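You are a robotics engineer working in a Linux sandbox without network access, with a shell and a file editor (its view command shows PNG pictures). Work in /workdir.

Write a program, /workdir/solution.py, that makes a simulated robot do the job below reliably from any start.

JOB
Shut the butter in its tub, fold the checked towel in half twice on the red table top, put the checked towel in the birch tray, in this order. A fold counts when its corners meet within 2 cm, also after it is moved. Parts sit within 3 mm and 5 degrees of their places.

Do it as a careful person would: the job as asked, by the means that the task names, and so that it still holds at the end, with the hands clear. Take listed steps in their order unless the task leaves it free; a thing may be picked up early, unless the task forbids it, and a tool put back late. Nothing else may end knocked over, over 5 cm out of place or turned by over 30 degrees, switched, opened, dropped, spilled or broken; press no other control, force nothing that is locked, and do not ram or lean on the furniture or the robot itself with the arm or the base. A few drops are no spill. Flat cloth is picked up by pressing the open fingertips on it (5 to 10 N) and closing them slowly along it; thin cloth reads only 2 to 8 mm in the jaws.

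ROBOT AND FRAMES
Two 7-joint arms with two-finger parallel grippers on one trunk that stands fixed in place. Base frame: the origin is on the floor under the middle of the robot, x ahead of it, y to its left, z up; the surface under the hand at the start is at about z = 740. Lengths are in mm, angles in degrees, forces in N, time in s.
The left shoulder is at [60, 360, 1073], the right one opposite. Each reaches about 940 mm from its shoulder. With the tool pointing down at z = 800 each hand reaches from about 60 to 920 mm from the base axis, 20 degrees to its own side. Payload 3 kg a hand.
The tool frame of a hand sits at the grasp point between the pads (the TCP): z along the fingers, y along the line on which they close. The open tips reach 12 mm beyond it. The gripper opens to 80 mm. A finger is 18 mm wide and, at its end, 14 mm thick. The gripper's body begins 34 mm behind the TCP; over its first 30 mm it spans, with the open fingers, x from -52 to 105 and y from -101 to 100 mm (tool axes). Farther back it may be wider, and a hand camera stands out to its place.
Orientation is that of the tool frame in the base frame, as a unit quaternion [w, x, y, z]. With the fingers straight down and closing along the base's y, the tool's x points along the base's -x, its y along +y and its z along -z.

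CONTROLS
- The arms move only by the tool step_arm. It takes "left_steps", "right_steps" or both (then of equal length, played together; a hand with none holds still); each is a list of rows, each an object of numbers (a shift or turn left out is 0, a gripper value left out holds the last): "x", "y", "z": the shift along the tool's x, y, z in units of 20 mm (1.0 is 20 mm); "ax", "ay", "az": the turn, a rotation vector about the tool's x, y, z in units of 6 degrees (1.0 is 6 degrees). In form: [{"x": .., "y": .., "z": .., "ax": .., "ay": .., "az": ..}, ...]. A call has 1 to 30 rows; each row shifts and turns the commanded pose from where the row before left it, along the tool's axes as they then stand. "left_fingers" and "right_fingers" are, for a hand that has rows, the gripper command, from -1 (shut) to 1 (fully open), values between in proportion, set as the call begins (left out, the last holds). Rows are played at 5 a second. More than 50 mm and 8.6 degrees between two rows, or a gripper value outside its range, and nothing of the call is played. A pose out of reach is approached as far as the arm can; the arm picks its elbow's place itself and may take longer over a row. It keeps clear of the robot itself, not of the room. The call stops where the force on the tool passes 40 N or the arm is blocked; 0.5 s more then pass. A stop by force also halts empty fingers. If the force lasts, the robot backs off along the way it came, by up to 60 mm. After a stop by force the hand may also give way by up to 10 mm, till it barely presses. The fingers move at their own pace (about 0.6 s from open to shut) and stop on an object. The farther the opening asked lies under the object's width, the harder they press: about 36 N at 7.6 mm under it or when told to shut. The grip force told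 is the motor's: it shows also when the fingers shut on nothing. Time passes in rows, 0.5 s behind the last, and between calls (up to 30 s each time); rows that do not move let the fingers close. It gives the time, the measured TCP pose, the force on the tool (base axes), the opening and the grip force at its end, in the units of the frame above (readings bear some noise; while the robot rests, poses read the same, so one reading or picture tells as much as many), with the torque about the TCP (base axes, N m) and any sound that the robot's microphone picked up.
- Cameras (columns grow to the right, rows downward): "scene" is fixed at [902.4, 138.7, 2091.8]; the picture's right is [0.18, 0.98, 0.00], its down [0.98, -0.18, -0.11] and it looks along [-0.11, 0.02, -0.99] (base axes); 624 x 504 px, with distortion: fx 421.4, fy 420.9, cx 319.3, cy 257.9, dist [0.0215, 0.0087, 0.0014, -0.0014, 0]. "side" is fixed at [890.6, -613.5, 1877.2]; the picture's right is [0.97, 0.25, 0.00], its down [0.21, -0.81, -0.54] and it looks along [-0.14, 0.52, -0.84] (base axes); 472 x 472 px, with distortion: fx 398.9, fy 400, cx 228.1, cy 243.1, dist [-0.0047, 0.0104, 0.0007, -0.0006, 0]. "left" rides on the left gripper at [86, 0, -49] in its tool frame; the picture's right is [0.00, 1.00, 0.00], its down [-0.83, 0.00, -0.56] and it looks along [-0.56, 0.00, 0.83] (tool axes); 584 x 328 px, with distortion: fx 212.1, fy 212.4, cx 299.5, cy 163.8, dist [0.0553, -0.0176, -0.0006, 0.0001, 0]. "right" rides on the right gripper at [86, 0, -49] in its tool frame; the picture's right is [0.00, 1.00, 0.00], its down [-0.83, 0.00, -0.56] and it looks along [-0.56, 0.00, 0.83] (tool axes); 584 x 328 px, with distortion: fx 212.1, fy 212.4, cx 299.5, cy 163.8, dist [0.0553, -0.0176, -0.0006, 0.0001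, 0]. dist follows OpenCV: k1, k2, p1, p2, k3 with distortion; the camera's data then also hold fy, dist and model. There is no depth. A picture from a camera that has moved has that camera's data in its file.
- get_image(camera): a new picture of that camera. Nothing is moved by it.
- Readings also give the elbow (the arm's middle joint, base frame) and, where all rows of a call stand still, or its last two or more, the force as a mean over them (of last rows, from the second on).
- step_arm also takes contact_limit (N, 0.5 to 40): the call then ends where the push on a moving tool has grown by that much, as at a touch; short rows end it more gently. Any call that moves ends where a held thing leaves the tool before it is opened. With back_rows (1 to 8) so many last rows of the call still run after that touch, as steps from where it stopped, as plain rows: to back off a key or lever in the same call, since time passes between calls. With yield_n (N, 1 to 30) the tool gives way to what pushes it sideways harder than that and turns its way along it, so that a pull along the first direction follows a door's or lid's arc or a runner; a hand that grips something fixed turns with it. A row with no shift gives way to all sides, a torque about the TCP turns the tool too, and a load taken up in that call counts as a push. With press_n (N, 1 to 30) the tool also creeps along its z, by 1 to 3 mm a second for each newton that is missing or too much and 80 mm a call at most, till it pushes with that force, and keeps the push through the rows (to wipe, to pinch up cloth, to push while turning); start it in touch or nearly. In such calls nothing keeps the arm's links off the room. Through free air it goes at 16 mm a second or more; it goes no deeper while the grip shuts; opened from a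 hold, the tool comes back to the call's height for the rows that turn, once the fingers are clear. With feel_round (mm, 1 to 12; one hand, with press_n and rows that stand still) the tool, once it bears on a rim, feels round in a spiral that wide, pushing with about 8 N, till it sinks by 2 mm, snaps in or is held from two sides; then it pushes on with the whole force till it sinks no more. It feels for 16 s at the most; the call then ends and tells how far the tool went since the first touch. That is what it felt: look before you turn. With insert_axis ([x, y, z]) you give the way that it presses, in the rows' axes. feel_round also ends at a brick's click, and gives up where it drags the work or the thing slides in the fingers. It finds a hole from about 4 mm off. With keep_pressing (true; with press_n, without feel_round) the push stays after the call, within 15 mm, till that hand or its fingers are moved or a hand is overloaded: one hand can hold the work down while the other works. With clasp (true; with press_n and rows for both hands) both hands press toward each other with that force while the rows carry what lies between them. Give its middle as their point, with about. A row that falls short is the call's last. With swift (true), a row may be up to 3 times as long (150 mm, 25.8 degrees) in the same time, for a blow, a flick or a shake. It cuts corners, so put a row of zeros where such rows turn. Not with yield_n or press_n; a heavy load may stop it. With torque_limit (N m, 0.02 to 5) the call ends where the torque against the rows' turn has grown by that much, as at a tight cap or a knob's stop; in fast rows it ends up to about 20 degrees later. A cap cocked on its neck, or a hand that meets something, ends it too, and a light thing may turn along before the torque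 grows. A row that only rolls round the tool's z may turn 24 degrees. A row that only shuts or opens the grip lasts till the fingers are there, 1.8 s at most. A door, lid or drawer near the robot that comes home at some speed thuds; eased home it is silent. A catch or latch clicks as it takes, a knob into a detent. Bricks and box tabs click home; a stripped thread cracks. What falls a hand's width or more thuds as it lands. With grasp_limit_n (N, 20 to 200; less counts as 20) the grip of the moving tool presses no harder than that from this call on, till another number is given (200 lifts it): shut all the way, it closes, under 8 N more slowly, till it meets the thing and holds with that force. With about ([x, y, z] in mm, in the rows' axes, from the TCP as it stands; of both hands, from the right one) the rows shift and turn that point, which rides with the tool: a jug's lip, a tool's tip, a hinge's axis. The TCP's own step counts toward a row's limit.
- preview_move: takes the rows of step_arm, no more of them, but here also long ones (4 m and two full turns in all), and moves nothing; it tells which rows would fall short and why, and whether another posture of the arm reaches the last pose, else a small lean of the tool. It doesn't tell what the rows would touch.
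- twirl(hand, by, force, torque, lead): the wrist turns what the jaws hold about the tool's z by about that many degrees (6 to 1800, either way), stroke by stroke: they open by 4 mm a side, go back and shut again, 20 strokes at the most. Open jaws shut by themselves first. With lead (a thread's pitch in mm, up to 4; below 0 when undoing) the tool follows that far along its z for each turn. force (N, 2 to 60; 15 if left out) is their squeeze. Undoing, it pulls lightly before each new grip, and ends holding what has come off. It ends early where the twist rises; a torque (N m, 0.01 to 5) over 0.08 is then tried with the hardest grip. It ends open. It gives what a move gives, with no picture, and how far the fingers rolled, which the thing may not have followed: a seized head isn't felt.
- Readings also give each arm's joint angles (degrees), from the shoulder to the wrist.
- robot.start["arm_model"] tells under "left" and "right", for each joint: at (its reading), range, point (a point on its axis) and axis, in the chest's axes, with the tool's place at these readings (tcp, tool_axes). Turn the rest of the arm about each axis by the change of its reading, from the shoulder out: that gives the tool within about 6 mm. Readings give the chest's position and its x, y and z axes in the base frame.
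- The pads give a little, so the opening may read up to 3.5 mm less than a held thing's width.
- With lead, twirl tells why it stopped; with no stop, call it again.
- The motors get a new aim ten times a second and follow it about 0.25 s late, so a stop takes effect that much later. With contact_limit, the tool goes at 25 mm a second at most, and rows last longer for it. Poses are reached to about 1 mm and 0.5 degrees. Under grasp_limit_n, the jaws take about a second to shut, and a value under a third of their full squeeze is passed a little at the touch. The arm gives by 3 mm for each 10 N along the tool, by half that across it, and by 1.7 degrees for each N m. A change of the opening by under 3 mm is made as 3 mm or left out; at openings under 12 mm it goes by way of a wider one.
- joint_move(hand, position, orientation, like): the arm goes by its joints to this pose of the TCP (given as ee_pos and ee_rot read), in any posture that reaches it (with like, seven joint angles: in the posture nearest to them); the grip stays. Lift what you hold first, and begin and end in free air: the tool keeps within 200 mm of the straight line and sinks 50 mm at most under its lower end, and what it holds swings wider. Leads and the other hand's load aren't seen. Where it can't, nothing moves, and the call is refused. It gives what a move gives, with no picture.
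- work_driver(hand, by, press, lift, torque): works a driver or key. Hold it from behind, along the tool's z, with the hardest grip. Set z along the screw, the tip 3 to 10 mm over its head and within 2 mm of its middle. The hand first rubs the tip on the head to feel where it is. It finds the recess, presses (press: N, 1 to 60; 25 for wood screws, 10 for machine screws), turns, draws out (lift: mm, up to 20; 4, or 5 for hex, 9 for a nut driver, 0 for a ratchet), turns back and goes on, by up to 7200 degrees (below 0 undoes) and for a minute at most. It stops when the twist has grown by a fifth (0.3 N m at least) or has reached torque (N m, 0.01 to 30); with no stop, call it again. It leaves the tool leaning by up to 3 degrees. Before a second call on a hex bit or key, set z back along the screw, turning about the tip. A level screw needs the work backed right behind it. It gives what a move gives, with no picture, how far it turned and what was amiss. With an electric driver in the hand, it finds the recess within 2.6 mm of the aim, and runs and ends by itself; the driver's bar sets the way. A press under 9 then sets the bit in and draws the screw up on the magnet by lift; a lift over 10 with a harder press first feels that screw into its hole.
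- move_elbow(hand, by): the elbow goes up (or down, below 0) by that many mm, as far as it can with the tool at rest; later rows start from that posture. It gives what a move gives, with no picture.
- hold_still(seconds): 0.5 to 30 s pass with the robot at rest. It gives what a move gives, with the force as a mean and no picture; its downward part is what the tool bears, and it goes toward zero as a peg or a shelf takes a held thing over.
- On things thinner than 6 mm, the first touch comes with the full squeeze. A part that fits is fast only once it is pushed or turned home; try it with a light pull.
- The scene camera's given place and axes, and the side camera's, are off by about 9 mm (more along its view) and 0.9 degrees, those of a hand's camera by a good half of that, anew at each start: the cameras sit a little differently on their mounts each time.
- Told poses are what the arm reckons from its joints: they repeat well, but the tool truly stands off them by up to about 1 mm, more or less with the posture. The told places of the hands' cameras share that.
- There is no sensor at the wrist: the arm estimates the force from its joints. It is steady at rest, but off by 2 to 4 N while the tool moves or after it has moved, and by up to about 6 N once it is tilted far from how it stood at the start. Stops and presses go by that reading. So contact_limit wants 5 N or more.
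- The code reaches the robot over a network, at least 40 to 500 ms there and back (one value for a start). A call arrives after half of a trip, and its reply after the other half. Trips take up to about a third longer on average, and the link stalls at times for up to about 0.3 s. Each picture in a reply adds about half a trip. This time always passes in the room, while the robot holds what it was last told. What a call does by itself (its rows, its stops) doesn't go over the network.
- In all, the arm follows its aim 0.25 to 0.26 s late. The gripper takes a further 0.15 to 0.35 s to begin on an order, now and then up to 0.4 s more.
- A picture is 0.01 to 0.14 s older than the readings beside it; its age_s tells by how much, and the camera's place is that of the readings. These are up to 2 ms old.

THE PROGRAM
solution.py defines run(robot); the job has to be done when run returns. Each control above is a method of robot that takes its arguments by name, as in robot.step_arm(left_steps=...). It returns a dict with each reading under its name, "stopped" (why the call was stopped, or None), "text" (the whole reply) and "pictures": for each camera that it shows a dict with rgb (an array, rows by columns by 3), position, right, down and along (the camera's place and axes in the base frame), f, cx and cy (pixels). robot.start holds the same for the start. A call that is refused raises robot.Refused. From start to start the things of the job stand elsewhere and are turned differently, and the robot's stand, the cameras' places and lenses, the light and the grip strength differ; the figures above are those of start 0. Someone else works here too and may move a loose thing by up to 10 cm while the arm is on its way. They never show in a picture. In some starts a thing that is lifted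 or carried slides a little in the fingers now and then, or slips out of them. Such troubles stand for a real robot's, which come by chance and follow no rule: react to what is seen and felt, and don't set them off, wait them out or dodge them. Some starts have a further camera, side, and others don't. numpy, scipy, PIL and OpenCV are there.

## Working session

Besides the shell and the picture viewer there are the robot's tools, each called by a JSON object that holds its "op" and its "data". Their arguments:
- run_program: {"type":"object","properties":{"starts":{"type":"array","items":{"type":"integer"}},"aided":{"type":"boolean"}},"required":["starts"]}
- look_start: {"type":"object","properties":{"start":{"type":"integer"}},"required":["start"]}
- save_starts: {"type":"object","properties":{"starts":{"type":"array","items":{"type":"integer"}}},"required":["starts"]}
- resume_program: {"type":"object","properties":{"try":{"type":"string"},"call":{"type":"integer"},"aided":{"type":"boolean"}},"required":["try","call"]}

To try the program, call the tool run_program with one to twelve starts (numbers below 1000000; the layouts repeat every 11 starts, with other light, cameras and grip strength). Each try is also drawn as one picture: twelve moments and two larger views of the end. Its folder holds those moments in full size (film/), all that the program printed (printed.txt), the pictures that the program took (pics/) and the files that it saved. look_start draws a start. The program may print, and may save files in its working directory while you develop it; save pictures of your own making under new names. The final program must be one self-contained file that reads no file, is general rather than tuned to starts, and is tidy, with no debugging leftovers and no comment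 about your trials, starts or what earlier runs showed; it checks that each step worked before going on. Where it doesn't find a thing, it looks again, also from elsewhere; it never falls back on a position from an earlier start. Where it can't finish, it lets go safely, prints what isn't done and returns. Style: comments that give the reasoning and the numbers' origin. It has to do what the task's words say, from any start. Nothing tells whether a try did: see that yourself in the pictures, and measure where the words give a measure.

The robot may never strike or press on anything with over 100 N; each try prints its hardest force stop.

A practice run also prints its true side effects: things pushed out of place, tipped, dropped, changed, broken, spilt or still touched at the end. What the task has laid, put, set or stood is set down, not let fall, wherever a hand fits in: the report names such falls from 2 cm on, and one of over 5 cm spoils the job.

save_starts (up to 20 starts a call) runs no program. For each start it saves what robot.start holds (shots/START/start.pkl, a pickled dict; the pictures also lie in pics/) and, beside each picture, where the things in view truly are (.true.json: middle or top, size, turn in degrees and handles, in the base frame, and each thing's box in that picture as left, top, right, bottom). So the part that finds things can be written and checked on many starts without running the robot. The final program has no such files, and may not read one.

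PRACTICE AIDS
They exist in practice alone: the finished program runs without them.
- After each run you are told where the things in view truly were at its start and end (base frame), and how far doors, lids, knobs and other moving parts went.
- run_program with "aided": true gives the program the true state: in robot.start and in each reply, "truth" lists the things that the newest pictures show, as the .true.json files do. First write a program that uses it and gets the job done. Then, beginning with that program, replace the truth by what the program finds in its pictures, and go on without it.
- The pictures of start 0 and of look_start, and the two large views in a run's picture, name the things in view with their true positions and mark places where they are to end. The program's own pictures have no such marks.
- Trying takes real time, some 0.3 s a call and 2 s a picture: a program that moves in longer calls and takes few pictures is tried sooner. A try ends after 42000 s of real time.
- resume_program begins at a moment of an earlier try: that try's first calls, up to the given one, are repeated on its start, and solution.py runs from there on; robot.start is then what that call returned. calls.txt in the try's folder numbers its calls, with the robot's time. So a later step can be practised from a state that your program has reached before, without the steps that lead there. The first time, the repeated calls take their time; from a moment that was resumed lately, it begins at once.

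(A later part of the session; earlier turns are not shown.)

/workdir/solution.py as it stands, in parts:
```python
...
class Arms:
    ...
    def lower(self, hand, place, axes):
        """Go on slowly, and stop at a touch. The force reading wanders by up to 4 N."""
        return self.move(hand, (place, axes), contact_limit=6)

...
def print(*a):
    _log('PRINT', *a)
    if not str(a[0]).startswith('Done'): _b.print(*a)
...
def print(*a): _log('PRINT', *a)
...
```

```bash
cd /workdir; for s in 0 4 8 10 107; do echo "=== $s"; sed -n '/Done: put the butter/,$p' runs/031_start$s/log.txt | cut -c1-190 | head -48; done
```

```text
=== 0
[73 107s] PRINT Done: put the butter
[81 118s] inspect lid [193.6 375.9  -0.6] sc 0.86 tilt 0.0 err [-1.   0.   0.2] ttilt 0
[84 123s] in_hand lid [ -0.   -0.2 -20.7] true (array([  0.9,  -0.2, -20.9]), 0)
[89 131s] tub_below tub [327.4 353.9   0. ] sc 0.43 tilt 0.0 err [-1.1  0.4  0.8] ttilt 0
[90 131s] in_hand lid [ -0.5   0.5 -19.1] true (array([  0.3,   0.1, -20.9]), 0)
[91 133s] OVER lid [328.5 353.5  74.2] 0 tub [328.5 353.5  -0.8]
[94 137s] DROP [8.  7.1]
[94 137s] PRINT Setback: dropped on purpose.
[103 148s] inspect lid [334.8 361.5  56.9] sc 0.71 tilt 10.0 err [ 1.3  3.1 12.7] ttilt 11
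[106 154s] in_hand lid [ -2.1  -2.9 -34.1] true (array([  0.8,   0.4, -32.8]), 11)
[106 154s] PRINT Setback: the lid isn't between the fingers.
[115 166s] inspect lid [334.7 361.7  56.6] sc 0.70 tilt 9.9 err [ 1.3  3.2 12.4] ttilt 11
[118 171s] in_hand lid [ -2.2  -3.4 -34.1] true (array([  0.8,   0.1, -33.1]), 11)
[118 171s] PRINT Setback: the lid isn't between the fingers.
[127 184s] inspect lid [334.7 361.7  56.5] sc 0.70 tilt 9.7 err [ 1.2  3.2 12.3] ttilt 11
[130 189s] in_hand lid [ -2.6  -4.  -34.4] true (array([  0.7,  -0.3, -33.3]), 11)
[130 189s] PRINT Setback: the lid isn't between the fingers.
[139 201s] inspect lid [334.8 361.5  56.9] sc 0.70 tilt 9.2 err [ 1.3  3.1 12.7] ttilt 11
[143 207s] in_hand lid [ -3.   -3.9 -35. ] true (array([  0.4,  -0.8, -34.1]), 11)
[143 207s] PRINT Setback: the lid isn't between the fingers.
[152 220s] inspect lid [334.8 361.5  56.9] sc 0.70 tilt 9.4 err [ 1.3  3.1 12.7] ttilt 11
[155 225s] in_hand lid [ -2.5  -4.3 -34.3] true (array([  0.6,  -0.6, -33.4]), 11)
[155 225s] PRINT Setback: the lid isn't between the fingers.
[164 237s] inspect lid [334.4 361.4  57.2] sc 0.70 tilt 9.3 err [ 0.9  2.9 13. ] ttilt 11
[167 242s] in_hand lid [ -1.   -3.5 -37.4] true (array([  1.2,  -0.6, -33.4]), 11)
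[172 248s] tub_below tub [327.1 354.4   0. ] sc 0.49 tilt 0.0 err [-1.4  0.9  0.8] ttilt 0
[174 250s] tub_below tub [327.1 354.1   0. ] sc 0.44 tilt 0.0 err [-1.3  0.7  0.8] ttilt 0
[175 250s] in_hand lid [ -0.6  -0.4 -20.5] true (array([  0.3,  -0.4, -23.9]), 2)
[176 252s] OVER lid [327.5 354.5  71.2] 2 tub [328.5 353.5  -0.8]
[179 256s] DROP [12.8 -4.7]
[179 256s] PRINT Setback: dropped on purpose.
[188 268s] inspect lid [341.1 351.4  57.2] sc 0.72 tilt 12.1 err [ 3.7 -0.  12. ] ttilt 13
[191 273s] in_hand lid [ -4.7   0.4 -32.9] true (array([  0.4,  -0.9, -32.7]), 13)
[191 273s] PRINT Setback: the lid isn't between the fingers.
[200 285s] inspect lid [340.7 351.3  57.5] sc 0.71 tilt 13.2 err [ 3.3 -0.2 12.3] ttilt 13
[203 291s] in_hand lid [  3.9  -2.3 -19.7] true (array([  0.9,  -1.2, -32.9]), 13)
[208 297s] tub_below tub [327.7 354.3   0. ] sc 0.51 tilt 0.0 err [-0.8  0.8  0.8] ttilt 0
[210 299s] tub_below tub [327.7 354.4   0. ] sc 0.43 tilt 0.0 err [-0.7  1.   0.8] ttilt 0
[211 299s] in_hand lid [ -0.5   0.3 -20.8] true (array([ -0. ,  -0.2, -24.5]), 3)
[212 301s] OVER lid [328.5 354.5  70.2] 3 tub [328.5 353.5  -0.8]
[215 305s] DROP [12.8  0.3]
[215 305s] PRINT Setback: dropped on purpose.
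[224 317s] inspect lid [340.8 360.   56.9] sc 0.74 tilt 11.7 err [ 3.3  2.6 13.7] ttilt 12
[227 322s] in_hand lid [ -4.9  -3.  -30. ] true (array([  1.1,  -0.8, -34. ]), 12)
[227 322s] PRINT Setback: the lid isn't between the fingers.
[236 335s] inspect lid [340.5 360.   57.5] sc 0.74 tilt 10.7 err [ 3.   2.6 14.3] ttilt 12
[239 340s] in_hand lid [ -5.8  -3.3 -27.5] true (array([  1.8,  -0.8, -34.5]), 12)
[239 340s] PRINT Setback: the lid isn't between the fingers.
=== 4
[73 102s] PRINT Done: put the butter
[81 112s] inspect lid [202.1 363.9  -1.3] sc 0.82 tilt 0.4 err [-0.8  1.3 -1. ] ttilt 0
[84 116s] in_hand lid [  0.5  -0.2 -20.5] true (array([  0.9,  -1.7, -20.2]), 0)
[90 125s] tub_below tub [342.7 335.1   0. ] sc 0.50 tilt 0.0 err [-1.1  0.9  0.3] ttilt 0
[91 125s] in_hand lid [  0.8   0.5 -21.3] true (array([  0.9,  -0.4, -21.3]), 0)
[92 127s] OVER lid [342.8 335.2  73.7] 0 tub [343.8 334.2  -0.3]
[95 131s] DROP [8.1 8.2]
[95 131s] PRINT Setback: dropped on purpose.
[104 142s] inspect lid [349.2 344.4  55.6] sc 0.63 tilt 9.1 err [ 2.4  4.2 10.9] ttilt 10
[107 147s] in_hand lid [ -3.4  -3.3 -28.7] true (array([ -0.5,  -1.5, -31.1]), 10)
[107 147s] PRINT Setback: the lid isn't between the fingers.
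[116 159s] inspect lid [348.9 344.5  56.6] sc 0.62 tilt 9.3 err [ 2.1  4.4 11.9] ttilt 10
[119 164s] in_hand lid [ -3.9  -2.3 -29.7] true (array([ -1. ,  -1. , -32.1]), 10)
[119 164s] PRINT Setback: the lid isn't between the fingers.
[128 176s] inspect lid [349.1 344.5  55.3] sc 0.63 tilt 9.6 err [ 2.3  4.4 10.6] ttilt 10
[131 181s] in_hand lid [ -1.4  -3.8 -32.5] true (array([ -0.9,  -1.5, -30.8]), 10)
[131 181s] PRINT Setback: the lid isn't between the fingers.
[140 193s] inspect lid [348.6 343.8  57.2] sc 0.62 tilt 9.1 err [ 1.8  3.6 12.5] ttilt 10
[143 198s] in_hand lid [ -2.7  -1.9 -31.3] true (array([  0.1,  -0.7, -32.6]), 10)
[148 204s] tub_below tub [342.6 336.3   0. ] sc 0.63 tilt 0.0 err [-1.2  2.1  0.3] ttilt 0
[150 205s] tub_below tub [342.9 336.1   0. ] sc 0.52 tilt 0.0 err [-0.9  2.   0.3] ttilt 0
[151 205s] in_hand lid [ -0.6   1.  -19.7] true (array([  0.6,  -0.2, -22.7]), 2)
[152 207s] OVER lid [343.8 336.2  72.7] 2 tub [343.8 334.2  -0.3]
[155 211s] DROP [10.3  4. ]
[155 211s] PRINT Setback: dropped on purpose.
[164 222s] inspect lid [356.1 343.   56.5] sc 0.69 tilt 13.3 err [ 3.4  3.9 13.8] ttilt 14
[167 227s] in_hand lid [ -3.1  -3.  -30.3] true (array([  1.3,  -1.5, -34. ]), 14)
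[167 227s] PRINT Setback: the lid isn't between the fingers.
[176 239s] inspect lid [356.1 343.1  57.5] sc 0.69 tilt 12.1 err [ 3.3  4.  14.8] ttilt 14
[179 244s] in_hand lid [ -5.2  -3.6 -30.6] true (array([  0.5,  -2.1, -35.8]), 14)
[179 244s] PRINT Setback: the lid isn't between the fingers.
[188 256s] inspect lid [356.  343.   57.2] sc 0.69 tilt 12.3 err [ 3.3  3.9 14.5] ttilt 14
[191 261s] in_hand lid [  3.    2.3 -19.8] true (array([  0.6,  -1.5, -34.9]), 14)
[196 267s] tub_below tub [342.9 336.    0. ] sc 0.60 tilt 0.0 err [-0.9  1.8  0.3] ttilt 0
[198 269s] tub_below tub [342.5 335.6   0. ] sc 0.56 tilt 0.0 err [-1.2  1.4  0.3] ttilt 0
[199 269s] in_hand lid [  0.4   0.5 -22. ] true (array([  0.2,  -0.4, -21.8]), 1)
[200 270s] OVER lid [342.8 335.2  72.7] 1 tub [343.8 334.2  -0.3]
[203 274s] DROP [11.   6.4]
[203 274s] PRINT Setback: dropped on purpose.
[212 286s] inspect lid [354.6 343.5  56.5] sc 0.68 tilt 11.1 err [ 2.9  3.4 13.8] ttilt 13
[215 292s] in_hand lid [ -3.5  -3.7 -30.7] true (array([  0.8,  -1.4, -34. ]), 13)
[215 292s] PRINT Setback: the lid isn't between the fingers.
[224 304s] inspect lid [354.6 343.5  56.5] sc 0.68 tilt 11.1 err [ 2.9  3.4 13.8] ttilt 13
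[227 309s] in_hand lid [ -6.9  -3.1 -25. ] true (array([  0.6,  -1. , -34.1]), 13)
[227 309s] PRINT Setback: the lid isn't between the fingers.
[236 321s] inspect lid [355.1 342.9  56.3] sc 0.71 tilt 13.2 err [ 3.3  2.8 13.6] ttilt 13
[240 327s] in_hand lid [ -3.8  -2.4 -29. ] true (array([  0.4,  -0.5, -33.9]), 13)
[240 327s] PRINT Setback: the lid isn't between the fingers.
=== 8
[72 92s] PRINT Done: put the butter
[80 100s] inspect lid [219.3 357.3   0.3] sc 0.84 tilt 0.7 err [-1.3 -0.6  0.8] ttilt 0
[83 105s] in_hand lid [ -0.8   0.  -20.8] true (array([  0.9,   0.6, -21.9]), 0)
[88 112s] tub_below tub [350.6 362.9   0. ] sc 0.56 tilt 0.0 err [-1.1 -1.2  0.5] ttilt 0
[89 112s] in_hand lid [ -0.4  -0.9 -20.3] true (array([  0.4,   0.4, -21.8]), 1)
[90 113s] OVER lid [350.7 363.1  73.5] 1 tub [351.7 364.1  -0.5]
[93 117s] DROP [  2.5 -15.7]
[93 117s] PRINT Setback: dropped on purpose.
[106 133s] inspect lid None true [353.6 352.1  43.5]
[115 145s] inspect lid [352.8 346.3  58.9] sc 0.68 tilt 15.4 err [-0.8 -5.9 15.4] ttilt 16
[118 149s] in_hand lid [ -9.7   3.9 -16.4] true (array([  1.5,   0. , -35. ]), 16)
[118 149s] PRINT Setback: the lid isn't between the fingers.
[131 166s] inspect lid None true [353.6 352.1  43.5]
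[140 178s] inspect lid [353.2 346.2  58.3] sc 0.66 tilt 15.5 err [-0.4 -5.9 14.8] ttilt 16
[143 182s] in_hand lid [ -9.1   5.1 -19.1] true (array([  0.1,   0.6, -34.6]), 16)
[143 182s] PRINT Setback: the lid isn't between the fingers.
[156 199s] inspect lid None true [353.6 352.1  43.5]
[165 211s] inspect lid [353.5 346.3  58.3] sc 0.68 tilt 15.5 err [-0.2 -5.9 14.8] ttilt 16
[168 216s] in_hand lid [ -9.    6.1 -18. ] true (array([  0.9,   1.4, -34.4]), 16)
[168 216s] PRINT Setback: the lid isn't between the fingers.
[181 232s] inspect lid None true [353.6 352.1  43.5]
[190 245s] inspect lid [352.9 346.   59.2] sc 0.69 tilt 15.8 err [-0.8 -6.2 15.7] ttilt 16
[193 249s] in_hand lid [ -9.6   4.7 -16.7] true (array([  1.8,   1.1, -35.6]), 16)
[193 249s] PRINT Setback: the lid isn't between the fingers.
[206 266s] inspect lid None true [353.6 352.1  43.5]
[215 279s] inspect lid [353.  346.1  58.6] sc 0.70 tilt 15.5 err [-0.6 -6.  15.1] ttilt 16
[219 286s] in_hand lid [ -8.5   4.8 -19.3] true (array([  1.1,  -0.1, -35.4]), 16)
[219 286s] PRINT Setback: the lid isn't between the fingers.
[232 302s] inspect lid None true [353.6 352.1  43.5]
[241 314s] inspect lid [352.9 345.8  60.1] sc 0.63 tilt 15.8 err [-0.8 -6.4 16.6] ttilt 16
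[244 319s] in_hand lid [ -8.9   5.3 -18.8] true (array([  1.4,   0.2, -36.5]), 16)
[244 319s] PRINT Setback: the lid isn't between the fingers.
[257 336s] inspect lid None true [353.6 352.1  43.5]
[266 348s] inspect lid [353.4 346.1  58. ] sc 0.68 tilt 15.6 err [-0.2 -6.  14.5] ttilt 16
[269 353s] in_hand lid [  1.    5.5 -32.8] true (array([  1.8,   0.7, -34.1]), 16)
[269 353s] PRINT Setback: the lid isn't between the fingers.
[281 370s] JOINT left [-158.9, -73.5, 129.5, 48.0, 51.1, 70.6, -15.1] [866.5, 369.3, 862.2]
[282 370s] inspect lid None true [353.6 352.1  43.5]
[284 374s] JOINT left [-158.8, -73.5, 129.5, 48.0, 51.1, 70.6, -15.0] [866.6, 369.2, 862.3]
[291 383s] inspect lid [353.3 345.8  58.9] sc 0.69 tilt 15.5 err [-0.3 -6.4 15.4] ttilt 16
[293 387s] JOINT left [-158.4, -72.0, 131.6, 56.8, 68.2, 68.3, -27.3] [858.6, 359.2, 831.1]
[294 387s] in_hand lid [ -7.    4.8 -20.7] true (array([  1.9,   1. , -35.6]), 16)
[294 387s] PRINT Setback: the lid isn't between the fingers.
[311 410s] inspect lid [353.4 345.8  58.6] sc 0.69 tilt 15.5 err [-0.3 -6.3 15.1] ttilt 16
[314 416s] in_hand lid [ -8.7   4.5 -18.4] true (array([  1.3,  -0.1, -35.8]), 16)
[314 416s] PRINT Setback: the lid isn't between the fingers.
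[327 433s] inspect lid None true [353.6 352.1  43.5]
[336 445s] inspect lid [353.1 346.   58.9] sc 0.68 tilt 15.4 err [-0.6 -6.1 15.4] ttilt 16
=== 10
[70 89s] PRINT Done: put the butter
[78 97s] inspect lid [213.5 369.4   1. ] sc 0.86 tilt 0.8 err [-2.5 -0.2  0.9] ttilt 0
[81 102s] in_hand lid [  0.3   0.3 -23.5] true (array([  2.5,   0.2, -22.4]), 0)
[86 108s] tub_below tub [339.7 367.2   0. ] sc 0.52 tilt 0.0 err [-2.4  0.  -0.1] ttilt 0
[87 108s] in_hand lid [ -0.2   0.2 -19.5] true (array([  2.6,   0.2, -21.1]), 1)
[88 110s] OVER lid [342.1 367.1  74.1] 0 tub [342.1 367.1   0.1]
[91 113s] DROP [ 9.7 -0.6]
[91 113s] PRINT Setback: dropped on purpose.
[100 123s] inspect lid [350.2 366.3  58.1] sc 0.67 tilt 8.3 err [ 1.1 -0.8 11. ] ttilt 11
[103 128s] in_hand lid [ -4.9   0.1 -32. ] true (array([  2. ,   0.4, -31.6]), 11)
[103 128s] PRINT Setback: the lid isn't between the fingers.
[112 138s] inspect lid [350.1 366.5  57.8] sc 0.67 tilt 8.4 err [ 1.  -0.6 10.7] ttilt 11
[115 143s] in_hand lid [ -4.7  -0.4 -30.6] true (array([  2.1,   0.2, -30.9]), 11)
[115 143s] PRINT Setback: the lid isn't between the fingers.
[124 154s] inspect lid [350.4 366.4  57.4] sc 0.67 tilt 9.1 err [ 1.3 -0.7 10.3] ttilt 11
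[127 158s] in_hand lid [ -5.7  -0.1 -29.1] true (array([  1.8,   0.3, -31. ]), 11)
[127 158s] PRINT Setback: the lid isn't between the fingers.
[136 170s] inspect lid [350.3 366.5  57.8] sc 0.66 tilt 8.7 err [ 1.3 -0.6 10.7] ttilt 11
[140 176s] in_hand lid [ -6.    0.3 -30. ] true (array([  1.5,   0.7, -31.8]), 11)
[140 176s] PRINT Setback: the lid isn't between the fingers.
[149 186s] inspect lid [350.1 366.4  58.1] sc 0.66 tilt 7.9 err [ 1.  -0.7 11. ] ttilt 11
[152 191s] in_hand lid [ -5.1   1.1 -31.4] true (array([  2. ,   1.6, -31.8]), 11)
[152 191s] PRINT Setback: the lid isn't between the fingers.
[161 201s] inspect lid [349.4 366.   58.4] sc 0.64 tilt 8.0 err [ 0.4 -1.1 11.3] ttilt 11
[164 206s] in_hand lid [ -3.5   1.  -32.1] true (array([  3. ,   1.4, -31.2]), 11)
[169 212s] tub_below tub [338.8 366.4   0. ] sc 0.59 tilt 0.0 err [-2.2  0.3 -0.1] ttilt 0
[171 213s] tub_below tub [339.1 365.7   0. ] sc 0.56 tilt 0.0 err [-2.  -0.4 -0.1] ttilt 0
[172 213s] in_hand lid [  1.3  -0.3 -26.6] true (array([  2.5,  -0.6, -25.5]), 3)
[173 215s] OVER lid [341.  366.1  70.1] 3 tub [341.  366.1   0.1]
[176 218s] DROP [12.5 -5.2]
[176 218s] PRINT Setback: dropped on purpose.
[185 230s] inspect lid [349.3 365.4  58.1] sc 0.65 tilt 7.9 err [ 1.3 -0.7 10. ] ttilt 10
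[188 235s] in_hand lid [ -3.9   0.5 -32.6] true (array([  2. ,   0.7, -31.5]), 10)
[193 240s] tub_below tub [338.8 365.2   0. ] sc 0.59 tilt 0.0 err [-2.2  0.1 -0.1] ttilt 0
[195 241s] tub_below tub [338.6 364.9   0. ] sc 0.57 tilt 0.0 err [-2.5 -0.2 -0.1] ttilt 0
[196 241s] in_hand lid [ -0.8  -0.9 -24.4] true (array([  1.5,  -0.8, -25.3]), 2)
[197 243s] OVER lid [341.  365.1  69.1] 3 tub [341.  365.1   0.1]
[200 246s] DROP [-2.4 -2. ]
[200 246s] PRINT Setback: dropped on purpose.
[209 256s] inspect lid [340.3 364.9  51.6] sc 0.63 tilt 4.1 err [-0.7 -0.2 -1.5] ttilt 0
[212 260s] in_hand lid [  0.4  -0.3 -31.6] true (array([  0.6,  -0.1, -20. ]), 0)
[213 263s] press 15 [(array([341.2, 365. ,  67.7]), 14.5)]
[214 264s] press_lid True
[214 264s] PRINT Done: shut [342.  365.1  52.1] [342.  365.1   0.1]
=== 107
[164 235s] PRINT Done: put the butter
[172 246s] inspect lid [217.  362.6   0. ] sc 0.86 tilt 0.4 err [-1.7 -0.1  0.4] ttilt 0
[175 251s] in_hand lid [  0.3  -0.9 -20. ] true (array([  2. ,  -0.7, -21.4]), 0)
[180 258s] tub_below tub [299.3 312.3   0. ] sc 0.48 tilt 0.0 err [-1.4  0.6  0.4] ttilt 0
[181 258s] in_hand lid [  0.8  -0.8 -21. ] true (array([  1.7,  -0.8, -22.2]), 0)
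[182 260s] OVER lid [300.7 310.8  72.6] 0 tub [300.7 311.8  -0.4]
[185 264s] DROP [1.1 4. ]
[185 264s] PRINT Setback: dropped on purpose.
[194 275s] inspect lid [299.3 311.6  52.5] sc 0.76 tilt 2.9 err [-1.4 -0.1 -0.1] ttilt 0
[197 280s] in_hand lid [  2.5   0.8 -30.9] true (array([  2.1,   0.4, -20.1]), 0)
[198 283s] press 15 [(array([299.8, 311.5,  68. ]), 14.2)]
[199 284s] press_lid True
[199 284s] PRINT Done: shut [300.7 311.8  52.6] [300.7 311.8  -0.4]
```

```bash
cd /workdir; for s in 1 2 3 5 6 7 9; do echo "=== $s"; sed -n '/Done: put the butter/,$p' runs/031_start$s/log.txt | grep -v "^\S* \S* press " | cut -c1-170 | head -14; done; echo; sed -n '1,/Done: put the butter/p' runs/031_start107/log.txt | cut -c1-200
```

```text
=== 1
[73 92s] PRINT Done: put the butter
[81 102s] inspect lid [209.9 294.4  -0.3] sc 0.83 tilt 0.8 err [-1.7 -1.2 -0. ] ttilt 0
[84 107s] in_hand lid [  1.   -0.  -20.7] true (array([  2.3,   0.6, -20.4]), 0)
[89 115s] tub_below tub [348.6 327.3   0. ] sc 0.61 tilt 0.0 err [-2.2 -0.1  0.3] ttilt 0
[90 115s] in_hand lid [  0.4   0.  -20.3] true (array([  2.5,   0.1, -20.7]), 0)
[91 116s] OVER lid [350.9 327.4  73.7] 0 tub [350.9 327.4  -0.3]
[94 120s] DROP [-0.2  5.7]
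[94 120s] PRINT Setback: dropped on purpose.
[103 131s] inspect lid [349.1 326.3  52.3] sc 0.71 tilt 3.8 err [-1.8 -1.1 -0.4] ttilt 0
[106 136s] in_hand lid [  2.5   0.8 -34.3] true (array([  2.1,   1.4, -21.5]), 0)
[108 140s] press_lid True
[108 140s] PRINT Done: shut [350.9 327.4  52.7] [350.9 327.4  -0.3]
=== 2
[72 98s] PRINT Done: put the butter
[80 108s] inspect lid [202.7 368.3   0. ] sc 0.82 tilt 0.4 err [-2.3 -0.1  0.4] ttilt 0
[83 112s] in_hand lid None true (array([-18.1, -75.4, -21.4]), 0)
[83 112s] PRINT Setback: the lid isn't between the fingers.
[92 124s] inspect lid [182.7 292.4  -0.3] sc 0.82 tilt 0.5 err [-2.  -0.1  0.1] ttilt 0
[95 129s] in_hand lid [  0.   -0.3 -21. ] true (array([  1.9,  -0.2, -21. ]), 0)
[100 137s] tub_below tub [337.4 307.5   0. ] sc 0.50 tilt 0.0 err [-2.3 -0.3  0.4] ttilt 0
[101 137s] in_hand lid [  0.1   0.2 -21.5] true (array([  1.3,  -0.2, -21.3]), 0)
[102 139s] OVER lid [339.7 307.8  73.6] 0 tub [339.7 307.8  -0.4]
[105 143s] DROP [-3.  -1.3]
[105 143s] PRINT Setback: dropped on purpose.
[114 155s] inspect lid [337.7 307.1  51.9] sc 0.69 tilt 3.4 err [-2.  -0.6 -0.7] ttilt 0
[117 160s] in_hand lid [  2.1  -0.4 -33.3] true (array([  2. ,   0.2, -21.1]), 0)
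[119 165s] press_lid True
=== 3
[72 92s] PRINT Done: put the butter
[80 102s] inspect lid [201.2 341.1  -0.3] sc 0.85 tilt 0.4 err [ 1.2  0.3 -0.2] ttilt 0
[83 107s] in_hand lid [  0.3   0.3 -22. ] true (array([ -1.4,  -0. , -20.7]), 0)
[88 114s] tub_below tub [338.8 339.1   0. ] sc 0.50 tilt 0.0 err [-0.1  0.5  0.1] ttilt 0
[89 114s] in_hand lid [ -1.    0.3 -21. ] true (array([ -1.9,  -0.2, -20.7]), 0)
[90 115s] OVER lid [336.9 338.6  73.9] 1 tub [338.9 338.6  -0.1]
[93 119s] DROP [2.1 3.3]
[93 119s] PRINT Setback: dropped on purpose.
[102 129s] inspect lid [339.3 339.2  51.6] sc 0.70 tilt 3.0 err [ 0.4  0.6 -1.3] ttilt 0
[105 134s] in_hand lid [  1.1  -0.  -30.7] true (array([ -0.9,  -0.5, -18.9]), 0)
[107 138s] press_lid True
[107 138s] PRINT Done: shut [338.9 338.6  51.9] [338.9 338.6  -0.1]
=== 5
[70 88s] PRINT Done: put the butter
[78 97s] inspect lid [230.9 374.6   0.6] sc 0.85 tilt 0.4 err [-1.6 -0.5  0.9] ttilt 0
[81 102s] in_hand lid [ -0.5   0.9 -20.2] true (array([  1.2,   0.7, -22.1]), 0)
[86 108s] tub_below tub [333.4 355.3   0. ] sc 0.50 tilt 0.0 err [-1.9 -0.   0.3] ttilt 0
[87 108s] in_hand lid [  0.1   0.2 -22. ] true (array([  1.6,  -0.7, -22.9]), 0)
[88 110s] OVER lid [334.3 355.3  72.7] 0 tub [335.3 355.3  -0.3]
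[91 114s] DROP [-2.5 -4.7]
[91 114s] PRINT Setback: dropped on purpose.
[100 124s] inspect lid [333.7 355.2  51.9] sc 0.64 tilt 3.8 err [-1.7 -0.1 -0.8] ttilt 0
[103 129s] in_hand lid [  2.9  -0.5 -33.9] true (array([  2.1,  -0.9, -20.9]), 0)
[105 133s] press_lid True
[105 133s] PRINT Done: shut [335.3 355.3  51.7] [335.3 355.3  -0.3]
=== 6
[92 120s] PRINT Done: put the butter
[100 132s] inspect lid [238.7 351.6  -0.3] sc 0.83 tilt 0.4 err [ 0.8 -0.3  0.2] ttilt 0
[103 136s] in_hand lid [  0.6   0.6 -22. ] true (array([ -1. ,   0.6, -21.5]), 0)
[108 144s] tub_below tub [353.7 335.6   0. ] sc 0.60 tilt 0.0 err [0.9 0.2 0.5] ttilt 0
[109 144s] in_hand lid [ -1.    0.3 -19.8] true (array([ -1.4,   0.3, -21.3]), 0)
[110 145s] OVER lid [352.8 335.4  72.5] 0 tub [352.8 335.4  -0.5]
[113 149s] DROP [-4.4 -2.2]
[113 149s] PRINT Setback: dropped on purpose.
[122 160s] inspect lid [348.9 332.3  55.4] sc 0.55 tilt 3.9 err [-0.9 -1.2  5.9] ttilt 6
[125 165s] in_hand lid [  0.1   3.2 -22. ] true (array([  0.5,   1.5, -26.7]), 6)
[127 170s] press_lid True
[127 170s] PRINT Done: shut [352.8 335.4  52.5] [352.8 334.4  -0.5]
=== 7
[73 108s] PRINT Done: put the butter
[81 119s] inspect lid [179.1 339.2  -1.3] sc 0.87 tilt 0.4 err [-0.  -1.1 -0.6] ttilt 0
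[84 124s] in_hand lid [  0.   -0.5 -21.3] true (array([ -0.2,   0.8, -20.5]), 0)
[89 132s] tub_below tub [330.  319.4   0. ] sc 0.50 tilt 0.0 err [-1.1 -0.1  0.7] ttilt 0
[90 132s] in_hand lid [  0.5  -0.5 -20.5] true (array([ -0.2,  -0.2, -20.6]), 0)
[91 134s] OVER lid [330.  318.5  74.3] 0 tub [331.  319.5  -0.7]
[94 138s] DROP [ 6.7 -1.1]
[94 138s] PRINT Setback: dropped on purpose.
[103 150s] inspect lid [330.3 318.7  50.7] sc 0.74 tilt 3.5 err [-0.7 -0.8 -1.6] ttilt 0
[106 154s] in_hand lid [  1.4   0.1 -29. ] true (array([  0.5,   0.7, -18.7]), 0)
[108 159s] press_lid True
[108 159s] PRINT Done: shut [331.  319.5  51.3] [331.  319.5  -0.7]
=== 9
[72 96s] PRINT Done: put the butter
[80 106s] inspect lid [200.3 329.9   0.3] sc 0.86 tilt 0.4 err [ 0.2 -0.3  0.4] ttilt 0
[83 111s] in_hand lid [ -0.5   0.3 -21.3] true (array([ -0.5,   0.4, -21.6]), 0)
[88 118s] tub_below tub [319.6 350.4   0. ] sc 0.45 tilt 0.0 err [-0.5  0.3  0.1] ttilt 0
[89 118s] in_hand lid [ -1.1   0.6 -18.9] true (array([ -1. ,   0.2, -21.9]), 0)
[90 120s] OVER lid [319.1 351.2  72.9] 0 tub [320.1 350.2  -0.1]
[93 124s] DROP [ 4.3 -1. ]
[93 124s] PRINT Setback: dropped on purpose.
[102 135s] inspect lid [320.5 349.9  52.2] sc 0.75 tilt 3.7 err [ 0.3 -0.3 -0.7] ttilt 0
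[105 140s] in_hand lid [  2.9  -0.3 -34.3] true (array([  0.6,  -0.6, -21.2]), 0)
[107 144s] press_lid True
[107 144s] PRINT Done: shut [321.1 350.2  52.9] [320.1 350.2  -0.1]

[8 13s] STOP stopped in row 16 (right hand): the force on the t [('right', [565.2, -203.9, 752.5], [-0.5, 0.6, 2.0])]
[9 15s] press 10 [(array([ 565.2, -203.8,    0.4]), 11.0)]
[25 35s] survey [510.   -0.5 740.4] -0.05 [308.7 -54.4] 0.0 [ 617.3 1008.5] {'left': array([ 2.1,  2.6,  4.7, -0.1,  0.2, -0.3]), 'right': array([ 6.6,  3.1,  7.5,  0. ,  0.1, -0.1])}
[33 48s] inspect tub [349.7 368.8   0. ] sc 0.58 tilt 0.0 err [-1.9  0.   0.4] ttilt 0
[34 48s] butter_in_tub False
[42 59s] inspect butter [ 78.9 306.9   8.2] sc 0.57 tilt 0.0 err [-0.8  0.3  0.6] ttilt 0
[45 63s] in_hand butter [  0.2  -0.2 -23. ] true (array([  1. ,  -0.5, -23.3]), 0)
[77 113s] close_on_butter 39.1 3.8
[79 115s] holds_butter True g 4.2 true [  2.1   0.1 -23.8]
[81 119s] holds_butter True g 3.5 true [  2.6   0.6 -22.9]
[82 119s] tub_below tub [414.3 303.4   0. ] sc 0.68 tilt 0.0 err [-0.4 -0.5  0.4] ttilt 0
[82 119s] PRINT Setback: the tub has been moved out of sight or reach.
[83 119s] holds_butter True g 3.5 true [  2.6  -0.4 -23.9]
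[86 124s] holds_butter True g 4.1 true [  2.7   0.9 -23.9]
[98 142s] inspect tub [413.2 303.6   0. ] sc 0.64 tilt 0.0 err [-1.5 -0.3  0.4] ttilt 0
[107 158s] inspect tub [299.1 311.9   0. ] sc 0.58 tilt 0.0 err [-1.6  0.1  0.4] ttilt 0
[108 158s] butter_in_tub False
[116 167s] inspect butter [ 82.1 307.4   6.3] sc 0.58 tilt 0.0 err [ 0.4 -0.1 -1.3] ttilt 0
[119 171s] in_hand butter [  0.    0.8 -23. ] true (array([ -0.3,   1.2, -22.3]), 0)
[149 217s] STOP stopped in row 3 (left hand): the held thing left  [('left', [592.2, 305.8, 782.4], [2.2, 0.5, -0.5])]
[149 217s] close_on_butter 40.5 1.5
[151 219s] holds_butter True g 0.9 true [ -0.7   0.4 -22.5]
[153 222s] holds_butter True g 1.1 true [ -0.    0.5 -21.9]
[154 222s] tub_below tub [299. 312.   0.] sc 0.60 tilt 0.0 err [-1.8  0.2  0.4] ttilt 0
[163 235s] inspect tub [299.1 311.9   0. ] sc 0.60 tilt 0.0 err [-1.6  0.1  0.4] ttilt 0
[164 235s] butter_in_tub True
[164 235s] PRINT Done: put the butter
```

```bash
cd /workdir; sed -n 40,90p runs/031_start107/calls.txt | tr '\n' ';'; echo; sed -n 40,70p runs/030_start107/calls.txt | tr '\n' ';'; echo; grep -h close_on_butter runs/0*/log.txt | awk '{print $4"/"$5}' | tr '\n' ' '; echo; grep -H close_on_butter runs/031*/log.txt; grep -H "in_hand butter" runs/031*/log.txt | cut -c1-140
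cat > dev/x_b.py <<'E'
def run(robot):
    r = robot.start
    import numpy as np
    for opening in np.arange(44.8, 36, -0.3):
        a = robot.step_arm(left_steps=[{}], left_fingers=float((opening + 6) / 40 - 1))
        r = robot.step_arm(left_steps=[{}] * 3, left_fingers=float(opening / 40 - 1))
        print('%.1f' % opening, a['left_grip_width'], a['left_gripper_force'], '->', r['left_grip_width'], r['left_gripper_force'], r['stopped'], '%.2f %.2f' % (a['time_s'], r['time_s']))
        if r['left_gripper_force'] >= 1.5: break
    r = robot.hold_still(seconds=3); print(r['left_grip_width'], r['left_gripper_force'])
E
cp dev/x_b.py solution.py
```

```text
40 57.2 s get_image;41 58.6 s step_arm;42 58.8 s get_image;43 60.1 s step_arm;44 63.0 s step_arm;45 63.2 s get_image;46 64.6 s step_arm;47 66.3 s step_arm;48 67.4 s step_arm;49 68.9 s step_arm;50 70.0 s step_arm;51 71.5 s step_arm;52 72.8 s step_arm;53 78.8 s step_arm;54 80.2 s step_arm;55 81.8 s step_arm;56 82.9 s step_arm;57 84.9 s step_arm;58 86.0 s step_arm;59 87.7 s step_arm;60 88.8 s step_arm;61 90.5 s step_arm;62 91.6 s step_arm;63 93.1 s step_arm;64 94.4 s step_arm;65 95.9 s step_arm;66 97.2 s step_arm;67 98.7 s step_arm;68 99.8 s step_arm;69 101.5 s step_arm;70 102.8 s step_arm;71 104.5 s step_arm;72 105.5 s step_arm;73 107.0 s step_arm;74 108.3 s step_arm;75 110.0 s step_arm;76 111.3 s step_arm;77 113.0 s step_arm;78 115.0 s step_arm;79 115.2 s get_image;80 118.6 s step_arm;81 118.8 s get_image;82 119.1 s get_image;83 120.3 s get_image;84 121.5 s step_arm;85 124.0 s step_arm;86 124.2 s get_image;87 127.7 s step_arm;88 129.4 s step_arm;89 131.7 s step_arm;90 133.2 s step_arm;
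40 55.3 s get_image;41 56.9 s step_arm;42 57.1 s get_image;43 58.3 s step_arm;44 61.2 s step_arm;45 61.4 s get_image;46 62.9 s step_arm;47 64.6 s step_arm;48 65.7 s step_arm;49 67.2 s step_arm;50 68.2 s step_arm;51 69.9 s step_arm;52 71.2 s step_arm;53 77.3 s step_arm;54 78.6 s step_arm;55 80.3 s step_arm;56 81.4 s step_arm;57 83.3 s step_arm;58 85.2 s step_arm;59 85.4 s get_image;60 89.0 s step_arm;61 89.1 s get_image;62 89.4 s get_image;63 90.7 s step_arm;64 93.9 s step_arm;65 95.6 s step_arm;66 97.8 s step_arm;67 98.9 s step_arm;68 100.4 s step_arm;69 100.6 s get_image;70 102.0 s step_arm;
42.1/4.4 42.5/3.6 42.1/4.1 43.0/2.0 42.2/4.1 42.2/3.4 42.0/5.0 43.0/1.6 42.0/4.0 40.2/16.2 42.7/3.3 42.1/4.2 43.2/1.7 42.2/3.8 42.2/3.6 42.4/4.0 42.5/3.7 43.0/1.8 42.3/3.9 42.0/3.8 43.2/1.6 42.1/3.8 43.5/1.5 41.9/4.8 42.1/4.9 43.3/2.0 42.0/3.7 42.1/3.3 40.3/3.5 42.3/4.0 42.4/4.3 42.1/3.7 42.2/3.0 43.5/1.5 39.1/3.8 40.5/1.5 42.3/4.3 42.1/4.4 42.4/4.1 42.5/3.5 41.6/4.3 42.0/4.5 42.0/3.6 42.4/3.0 
runs/031_start0/log.txt:[57 87s] close_on_butter 42.1 3.7
runs/031_start1/log.txt:[57 74s] close_on_butter 42.2 3.0
runs/031_start10/log.txt:[55 68s] close_on_butter 43.5 1.5
runs/031_start107/log.txt:[77 113s] close_on_butter 39.1 3.8
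runs/031_start107/log.txt:[149 217s] close_on_butter 40.5 1.5
runs/031_start2/log.txt:[57 79s] close_on_butter 42.3 4.3
runs/031_start3/log.txt:[57 76s] close_on_butter 42.1 4.4
runs/031_start4/log.txt:[57 82s] close_on_butter 42.4 4.1
runs/031_start5/log.txt:[55 71s] close_on_butter 42.5 3.5
runs/031_start6/log.txt:[77 102s] close_on_butter 41.6 4.3
runs/031_start7/log.txt:[57 87s] close_on_butter 42.0 4.5
runs/031_start8/log.txt:[57 74s] close_on_butter 42.0 3.6
runs/031_start9/log.txt:[57 78s] close_on_butter 42.4 3.0
runs/031_start0/log.txt:[45 65s] in_hand butter [ -1.2   0.  -23. ] true (array([  0.4,   0.4, -22.9]), 0)
runs/031_start1/log.txt:[45 58s] in_hand butter [ -1.8  -1.  -23. ] true (array([  1. ,  -0.1, -22.5]), 0)
runs/031_start10/log.txt:[45 54s] in_hand butter [ -0.8   0.  -23. ] true (array([  1.2,   0.7, -22.1]), 0)
runs/031_start107/log.txt:[45 63s] in_hand butter [  0.2  -0.2 -23. ] true (array([  1. ,  -0.5, -23.3]), 0)
runs/031_start107/log.txt:[119 171s] in_hand butter [  0.    0.8 -23. ] true (array([ -0.3,   1.2, -22.3]), 0)
runs/031_start2/log.txt:[45 62s] in_hand butter [ -1.8   0.  -23. ] true (array([  1.4,   0. , -23. ]), 0)
runs/031_start3/log.txt:[45 59s] in_hand butter [ -0.8   0.2 -23. ] true (array([ -2.3,  -0.4, -21.9]), 0)
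runs/031_start4/log.txt:[45 61s] in_hand butter [ -2.8   0.5 -23. ] true (array([  0.9,  -1.4, -22.8]), 0)
runs/031_start5/log.txt:[45 57s] in_hand butter [ -2.   -0.2 -23. ] true (array([  0.3,  -0.4, -23.5]), 0)
runs/031_start6/log.txt:[45 60s] in_hand butter [-24.2  -2.2 -23. ] true (array([ -1.5,   0.6, -23.4]), 0)
runs/031_start6/log.txt:[63 82s] in_hand butter [  0.   -0.2 -23. ] true (array([ -1.3,   1.3, -23. ]), 0)
runs/031_start7/log.txt:[45 64s] in_hand butter [ -1.   -0.5 -23. ] true (array([ -0.7,   0.3, -22.3]), 0)
runs/031_start8/log.txt:[45 54s] in_hand butter [ -4.    0.2 -23. ] true (array([  0.5,   0.1, -23.9]), 0)
runs/031_start9/log.txt:[45 61s] in_hand butter [ -5.   0. -23.] true (array([ -1.1,  -0.6, -24.4]), 0)
```

{"op": "resume_program", "data": {"try": "031_start107", "call": 45, "aided": true}}

```text
start 107: the program ran to its end; ended at 117 s after 33 calls; force stops 0; side effects: fresh butter broken; fresh butter is still touched; picture: runs/032_start107/film.png
truly, at the start (base frame, mm): butter tub middle [862.0, 368.0, 770.0], turned -68.0 degrees; fluted butter pat middle [590.0, 306.0, 766.0], turned -119.0 degrees; butter tub lid middle [729.0, 362.0, 759.0], turned -79.0 degrees; checked towel middle [780.0, -5.0, 742.0], its own corners [[631.0, -233.0, 741.0], [929.0, -232.0, 741.0], [933.0, 224.0, 741.0], [625.0, 224.0, 741.0]], 98% lying open; red table top top [820.0, -55.0, 740.0], turned -90.0 degrees; birch tray top [692.0, -371.0, 745.0], turned -87.0 degrees; round butter board middle [590.0, 306.0, 744.0], turned -119.0 degrees; birch tray middle [692.0, -371.0, 754.0], turned -87.0 degrees
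truly, at the end (base frame, mm): butter tub middle [862.0, 368.0, 770.0], turned -68.0 degrees; fluted butter pat middle [591.0, 307.0, 766.0], turned -115.0 degrees; butter tub lid middle [729.0, 362.0, 759.0], turned -79.0 degrees; checked towel middle [780.0, -5.0, 742.0], its own corners [[631.0, -233.0, 741.0], [929.0, -232.0, 741.0], [933.0, 224.0, 741.0], [625.0, 224.0, 741.0]], 98% lying open; red table top top [820.0, -55.0, 740.0], turned -90.0 degrees; birch tray top [692.0, -371.0, 745.0], turned -87.0 degrees; round butter board middle [590.0, 306.0, 744.0], turned -119.0 degrees; birch tray middle [692.0, -371.0, 754.0], turned -87.0 degrees
44.8 50.9 0.2 -> 45.0 0.1 None 64.60 66.30
44.5 50.0 0.1 -> 44.1 0.0 None 67.30 68.80
44.2 50.2 0.1 -> 44.1 0.0 None 70.00 71.50
43.9 50.2 0.0 -> 44.3 0.5 None 72.80 78.80
43.6 49.2 0.1 -> 43.3 0.7 None 80.20 81.80
43.3 49.4 0.1 -> 43.1 0.0 None 82.90 84.90
43.0 49.0 0.0 -> 43.1 0.0 None 86.00 87.70
42.7 49.0 0.0 -> 43.1 0.0 None 88.80 90.50
42.4 48.1 0.1 -> 42.2 0.0 None 91.60 93.10
42.1 48.1 0.1 -> 42.2 0.1 None 94.40 95.90
41.8 48.1 0.1 -> 42.2 0.0 None 97.20 98.70
41.5 47.1 0.0 -> 41.2 0.3 None 99.80 101.50
41.2 47.1 0.1 -> 41.2 0.1 None 102.80 104.50
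40.9 47.1 0.1 -> 41.2 0.2 None 105.50 107.00
40.6 46.2 0.0 -> 40.5 0.5 None 108.30 110.00
40.3 46.5 0.1 -> 39.1 3.9 None 111.30 113.00
39.1 4.0
```

```bash
cd /workdir; cat > dev/x_b.py <<'E'
def run(robot):
    r = robot.start
    import numpy as np
    def B(r):
        return [(t['centre'], t['size'], t['yaw'], t['tilt']) for t in r.get('truth') or [] if 'pat' in t['name']]
    for opening in np.arange(44.8, 42.9, -0.3):
        a = robot.step_arm(left_steps=[{}], left_fingers=float((opening + 6) / 40 - 1))
        r = robot.step_arm(left_steps=[{}] * 3, left_fingers=float(opening / 40 - 1))
        print('%.1f' % opening, a['left_grip_width'], a['left_gripper_force'], '->', r['left_grip_width'], r['left_gripper_force'], r['stopped'], '%.2f %.2f' % (a['time_s'], r['time_s']), r['left_ee_pos'], r['left_ft_force'], B(r), [l for l in r['text'].splitlines() if 'sound' in l.lower() or 'hear' in l.lower()])
    print(r['text'])
    r = robot.get_image(camera='left'); print(B(r))
E
cp dev/x_b.py solution.py
```

```text
(no output)
```

{"op": "resume_program", "data": {"try": "031_start107", "call": 45, "aided": true}}

```text
start 107: the program ran to its end; ended at 93 s after 15 calls; force stops 0; side effects: fresh butter is still touched; picture: runs/033_start107/film.png
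truly, at the start (base frame, mm): butter tub middle [862.0, 368.0, 770.0], turned -68.0 degrees; fluted butter pat middle [590.0, 306.0, 766.0], turned -119.0 degrees; butter tub lid middle [729.0, 362.0, 759.0], turned -79.0 degrees; checked towel middle [780.0, -5.0, 742.0], its own corners [[631.0, -233.0, 741.0], [929.0, -232.0, 741.0], [933.0, 224.0, 741.0], [625.0, 224.0, 741.0]], 98% lying open; red table top top [820.0, -55.0, 740.0], turned -90.0 degrees; birch tray top [692.0, -371.0, 745.0], turned -87.0 degrees; round butter board middle [590.0, 306.0, 744.0], turned -119.0 degrees; birch tray middle [692.0, -371.0, 754.0], turned -87.0 degrees
truly, at the end (base frame, mm): butter tub middle [862.0, 368.0, 770.0], turned -68.0 degrees; fluted butter pat middle [590.0, 307.0, 766.0], turned -119.0 degrees; butter tub lid middle [729.0, 362.0, 759.0], turned -79.0 degrees; checked towel middle [780.0, -5.0, 742.0], its own corners [[631.0, -233.0, 741.0], [929.0, -232.0, 741.0], [933.0, 224.0, 741.0], [625.0, 224.0, 741.0]], 98% lying open; red table top top [820.0, -55.0, 740.0], turned -90.0 degrees; birch tray top [692.0, -371.0, 745.0], turned -87.0 degrees; round butter board middle [590.0, 306.0, 744.0], turned -119.0 degrees; birch tray middle [692.0, -371.0, 754.0], turned -87.0 degrees
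44.8 50.9 0.0 -> 45.0 0.0 None 64.60 66.20 [587.9, 306.7, 783.3] [0.7, -1.0, 0.0] [([590.0, 306.0, 766.0], [45.0, 45.0, 36.0], -119.0, 0)] []
44.5 50.0 0.0 -> 44.1 0.9 None 67.50 69.00 [587.9, 306.7, 783.3] [0.7, -1.0, 0.0] [([590.0, 307.0, 766.0], [45.0, 45.0, 36.0], -119.0, 0)] []
44.2 50.2 0.0 -> 44.1 0.4 None 70.10 71.80 [587.9, 306.7, 783.3] [0.7, -1.0, 0.0] [([590.0, 307.0, 766.0], [45.0, 45.0, 36.0], -119.0, 0)] []
43.9 50.2 0.0 -> 44.3 0.0 None 73.10 79.20 [587.9, 306.7, 783.3] [0.8, -0.9, 0.1] [([590.0, 307.0, 766.0], [45.0, 45.0, 36.0], -119.0, 0)] []
43.6 49.2 0.0 -> 43.3 1.0 None 80.50 82.20 [587.9, 306.7, 783.3] [0.7, -0.9, 0.1] [([590.0, 307.0, 766.0], [45.0, 45.0, 36.0], -119.0, 0)] []
43.3 49.4 0.0 -> 43.5 0.8 None 83.30 89.50 [587.9, 306.7, 783.3] [0.8, -0.8, 0.2] [([590.0, 307.0, 766.0], [45.0, 45.0, 36.0], -119.0, 0)] []
43.0 48.6 0.1 -> 42.9 1.5 stopped in row 3 (left hand): the held thing left the tool; the commanded pose is now the measured one 90.70 92.20 [587.9, 306.7, 783.3] [0.6, -1.0, 0.1] [([590.0, 307.0, 766.0], [45.0, 45.0, 36.0], -119.0, 0)] []
time_s: 92.2
left_ee_pos: [587.9, 306.7, 783.3]
left_ee_rot: [0.042, -0.002, 0.999, 0.001]
left_ft_force: [0.6, -1.0, 0.1]
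left_mean force: [0.71, -0.98, 0.1]
left_torque: [0.09, 0.06, 0.01]
left_grip_width: 42.9
left_gripper_force: 1.5
left_joint angles: [-5.2, 27.8, 8.8, 132.5, -16.5, 15.8, 18.5]
left_elbow: [280.1, 367.0, 1314.0]
right_ee_pos: [634.9, -300.4, 1032.3]
right_ee_rot: [0.0, 0.003, 1.0, 0.0]
right_ft_force: [-1.2, -0.3, 0.8]
right_mean force: [-1.19, -0.34, 0.88]
right_torque: [0.1, 0.04, 0.1]
right_grip_width: 79.6
right_gripper_force: 0.0
right_joint angles: [-2.7, 7.4, 9.0, 115.2, -1.4, 57.6, 7.3]
right_elbow: [182.0, -352.9, 1376.0]
left joints allow a turn about the tool's z of: [260.0, -160.0]
chest position: [-0.1, 0.1, 1072.8]
chest axes: [[1.0, 0.0, 0.0], [0.0, 1.0, 0.0], [0.0, 0.0, 1.0]]
stopped in row 3 (left hand): the held thing left the tool; the commanded pose is now the measured one
[([590.0, 307.0, 766.0], [45.0, 45.0, 36.0], -119.0, 0)]
```

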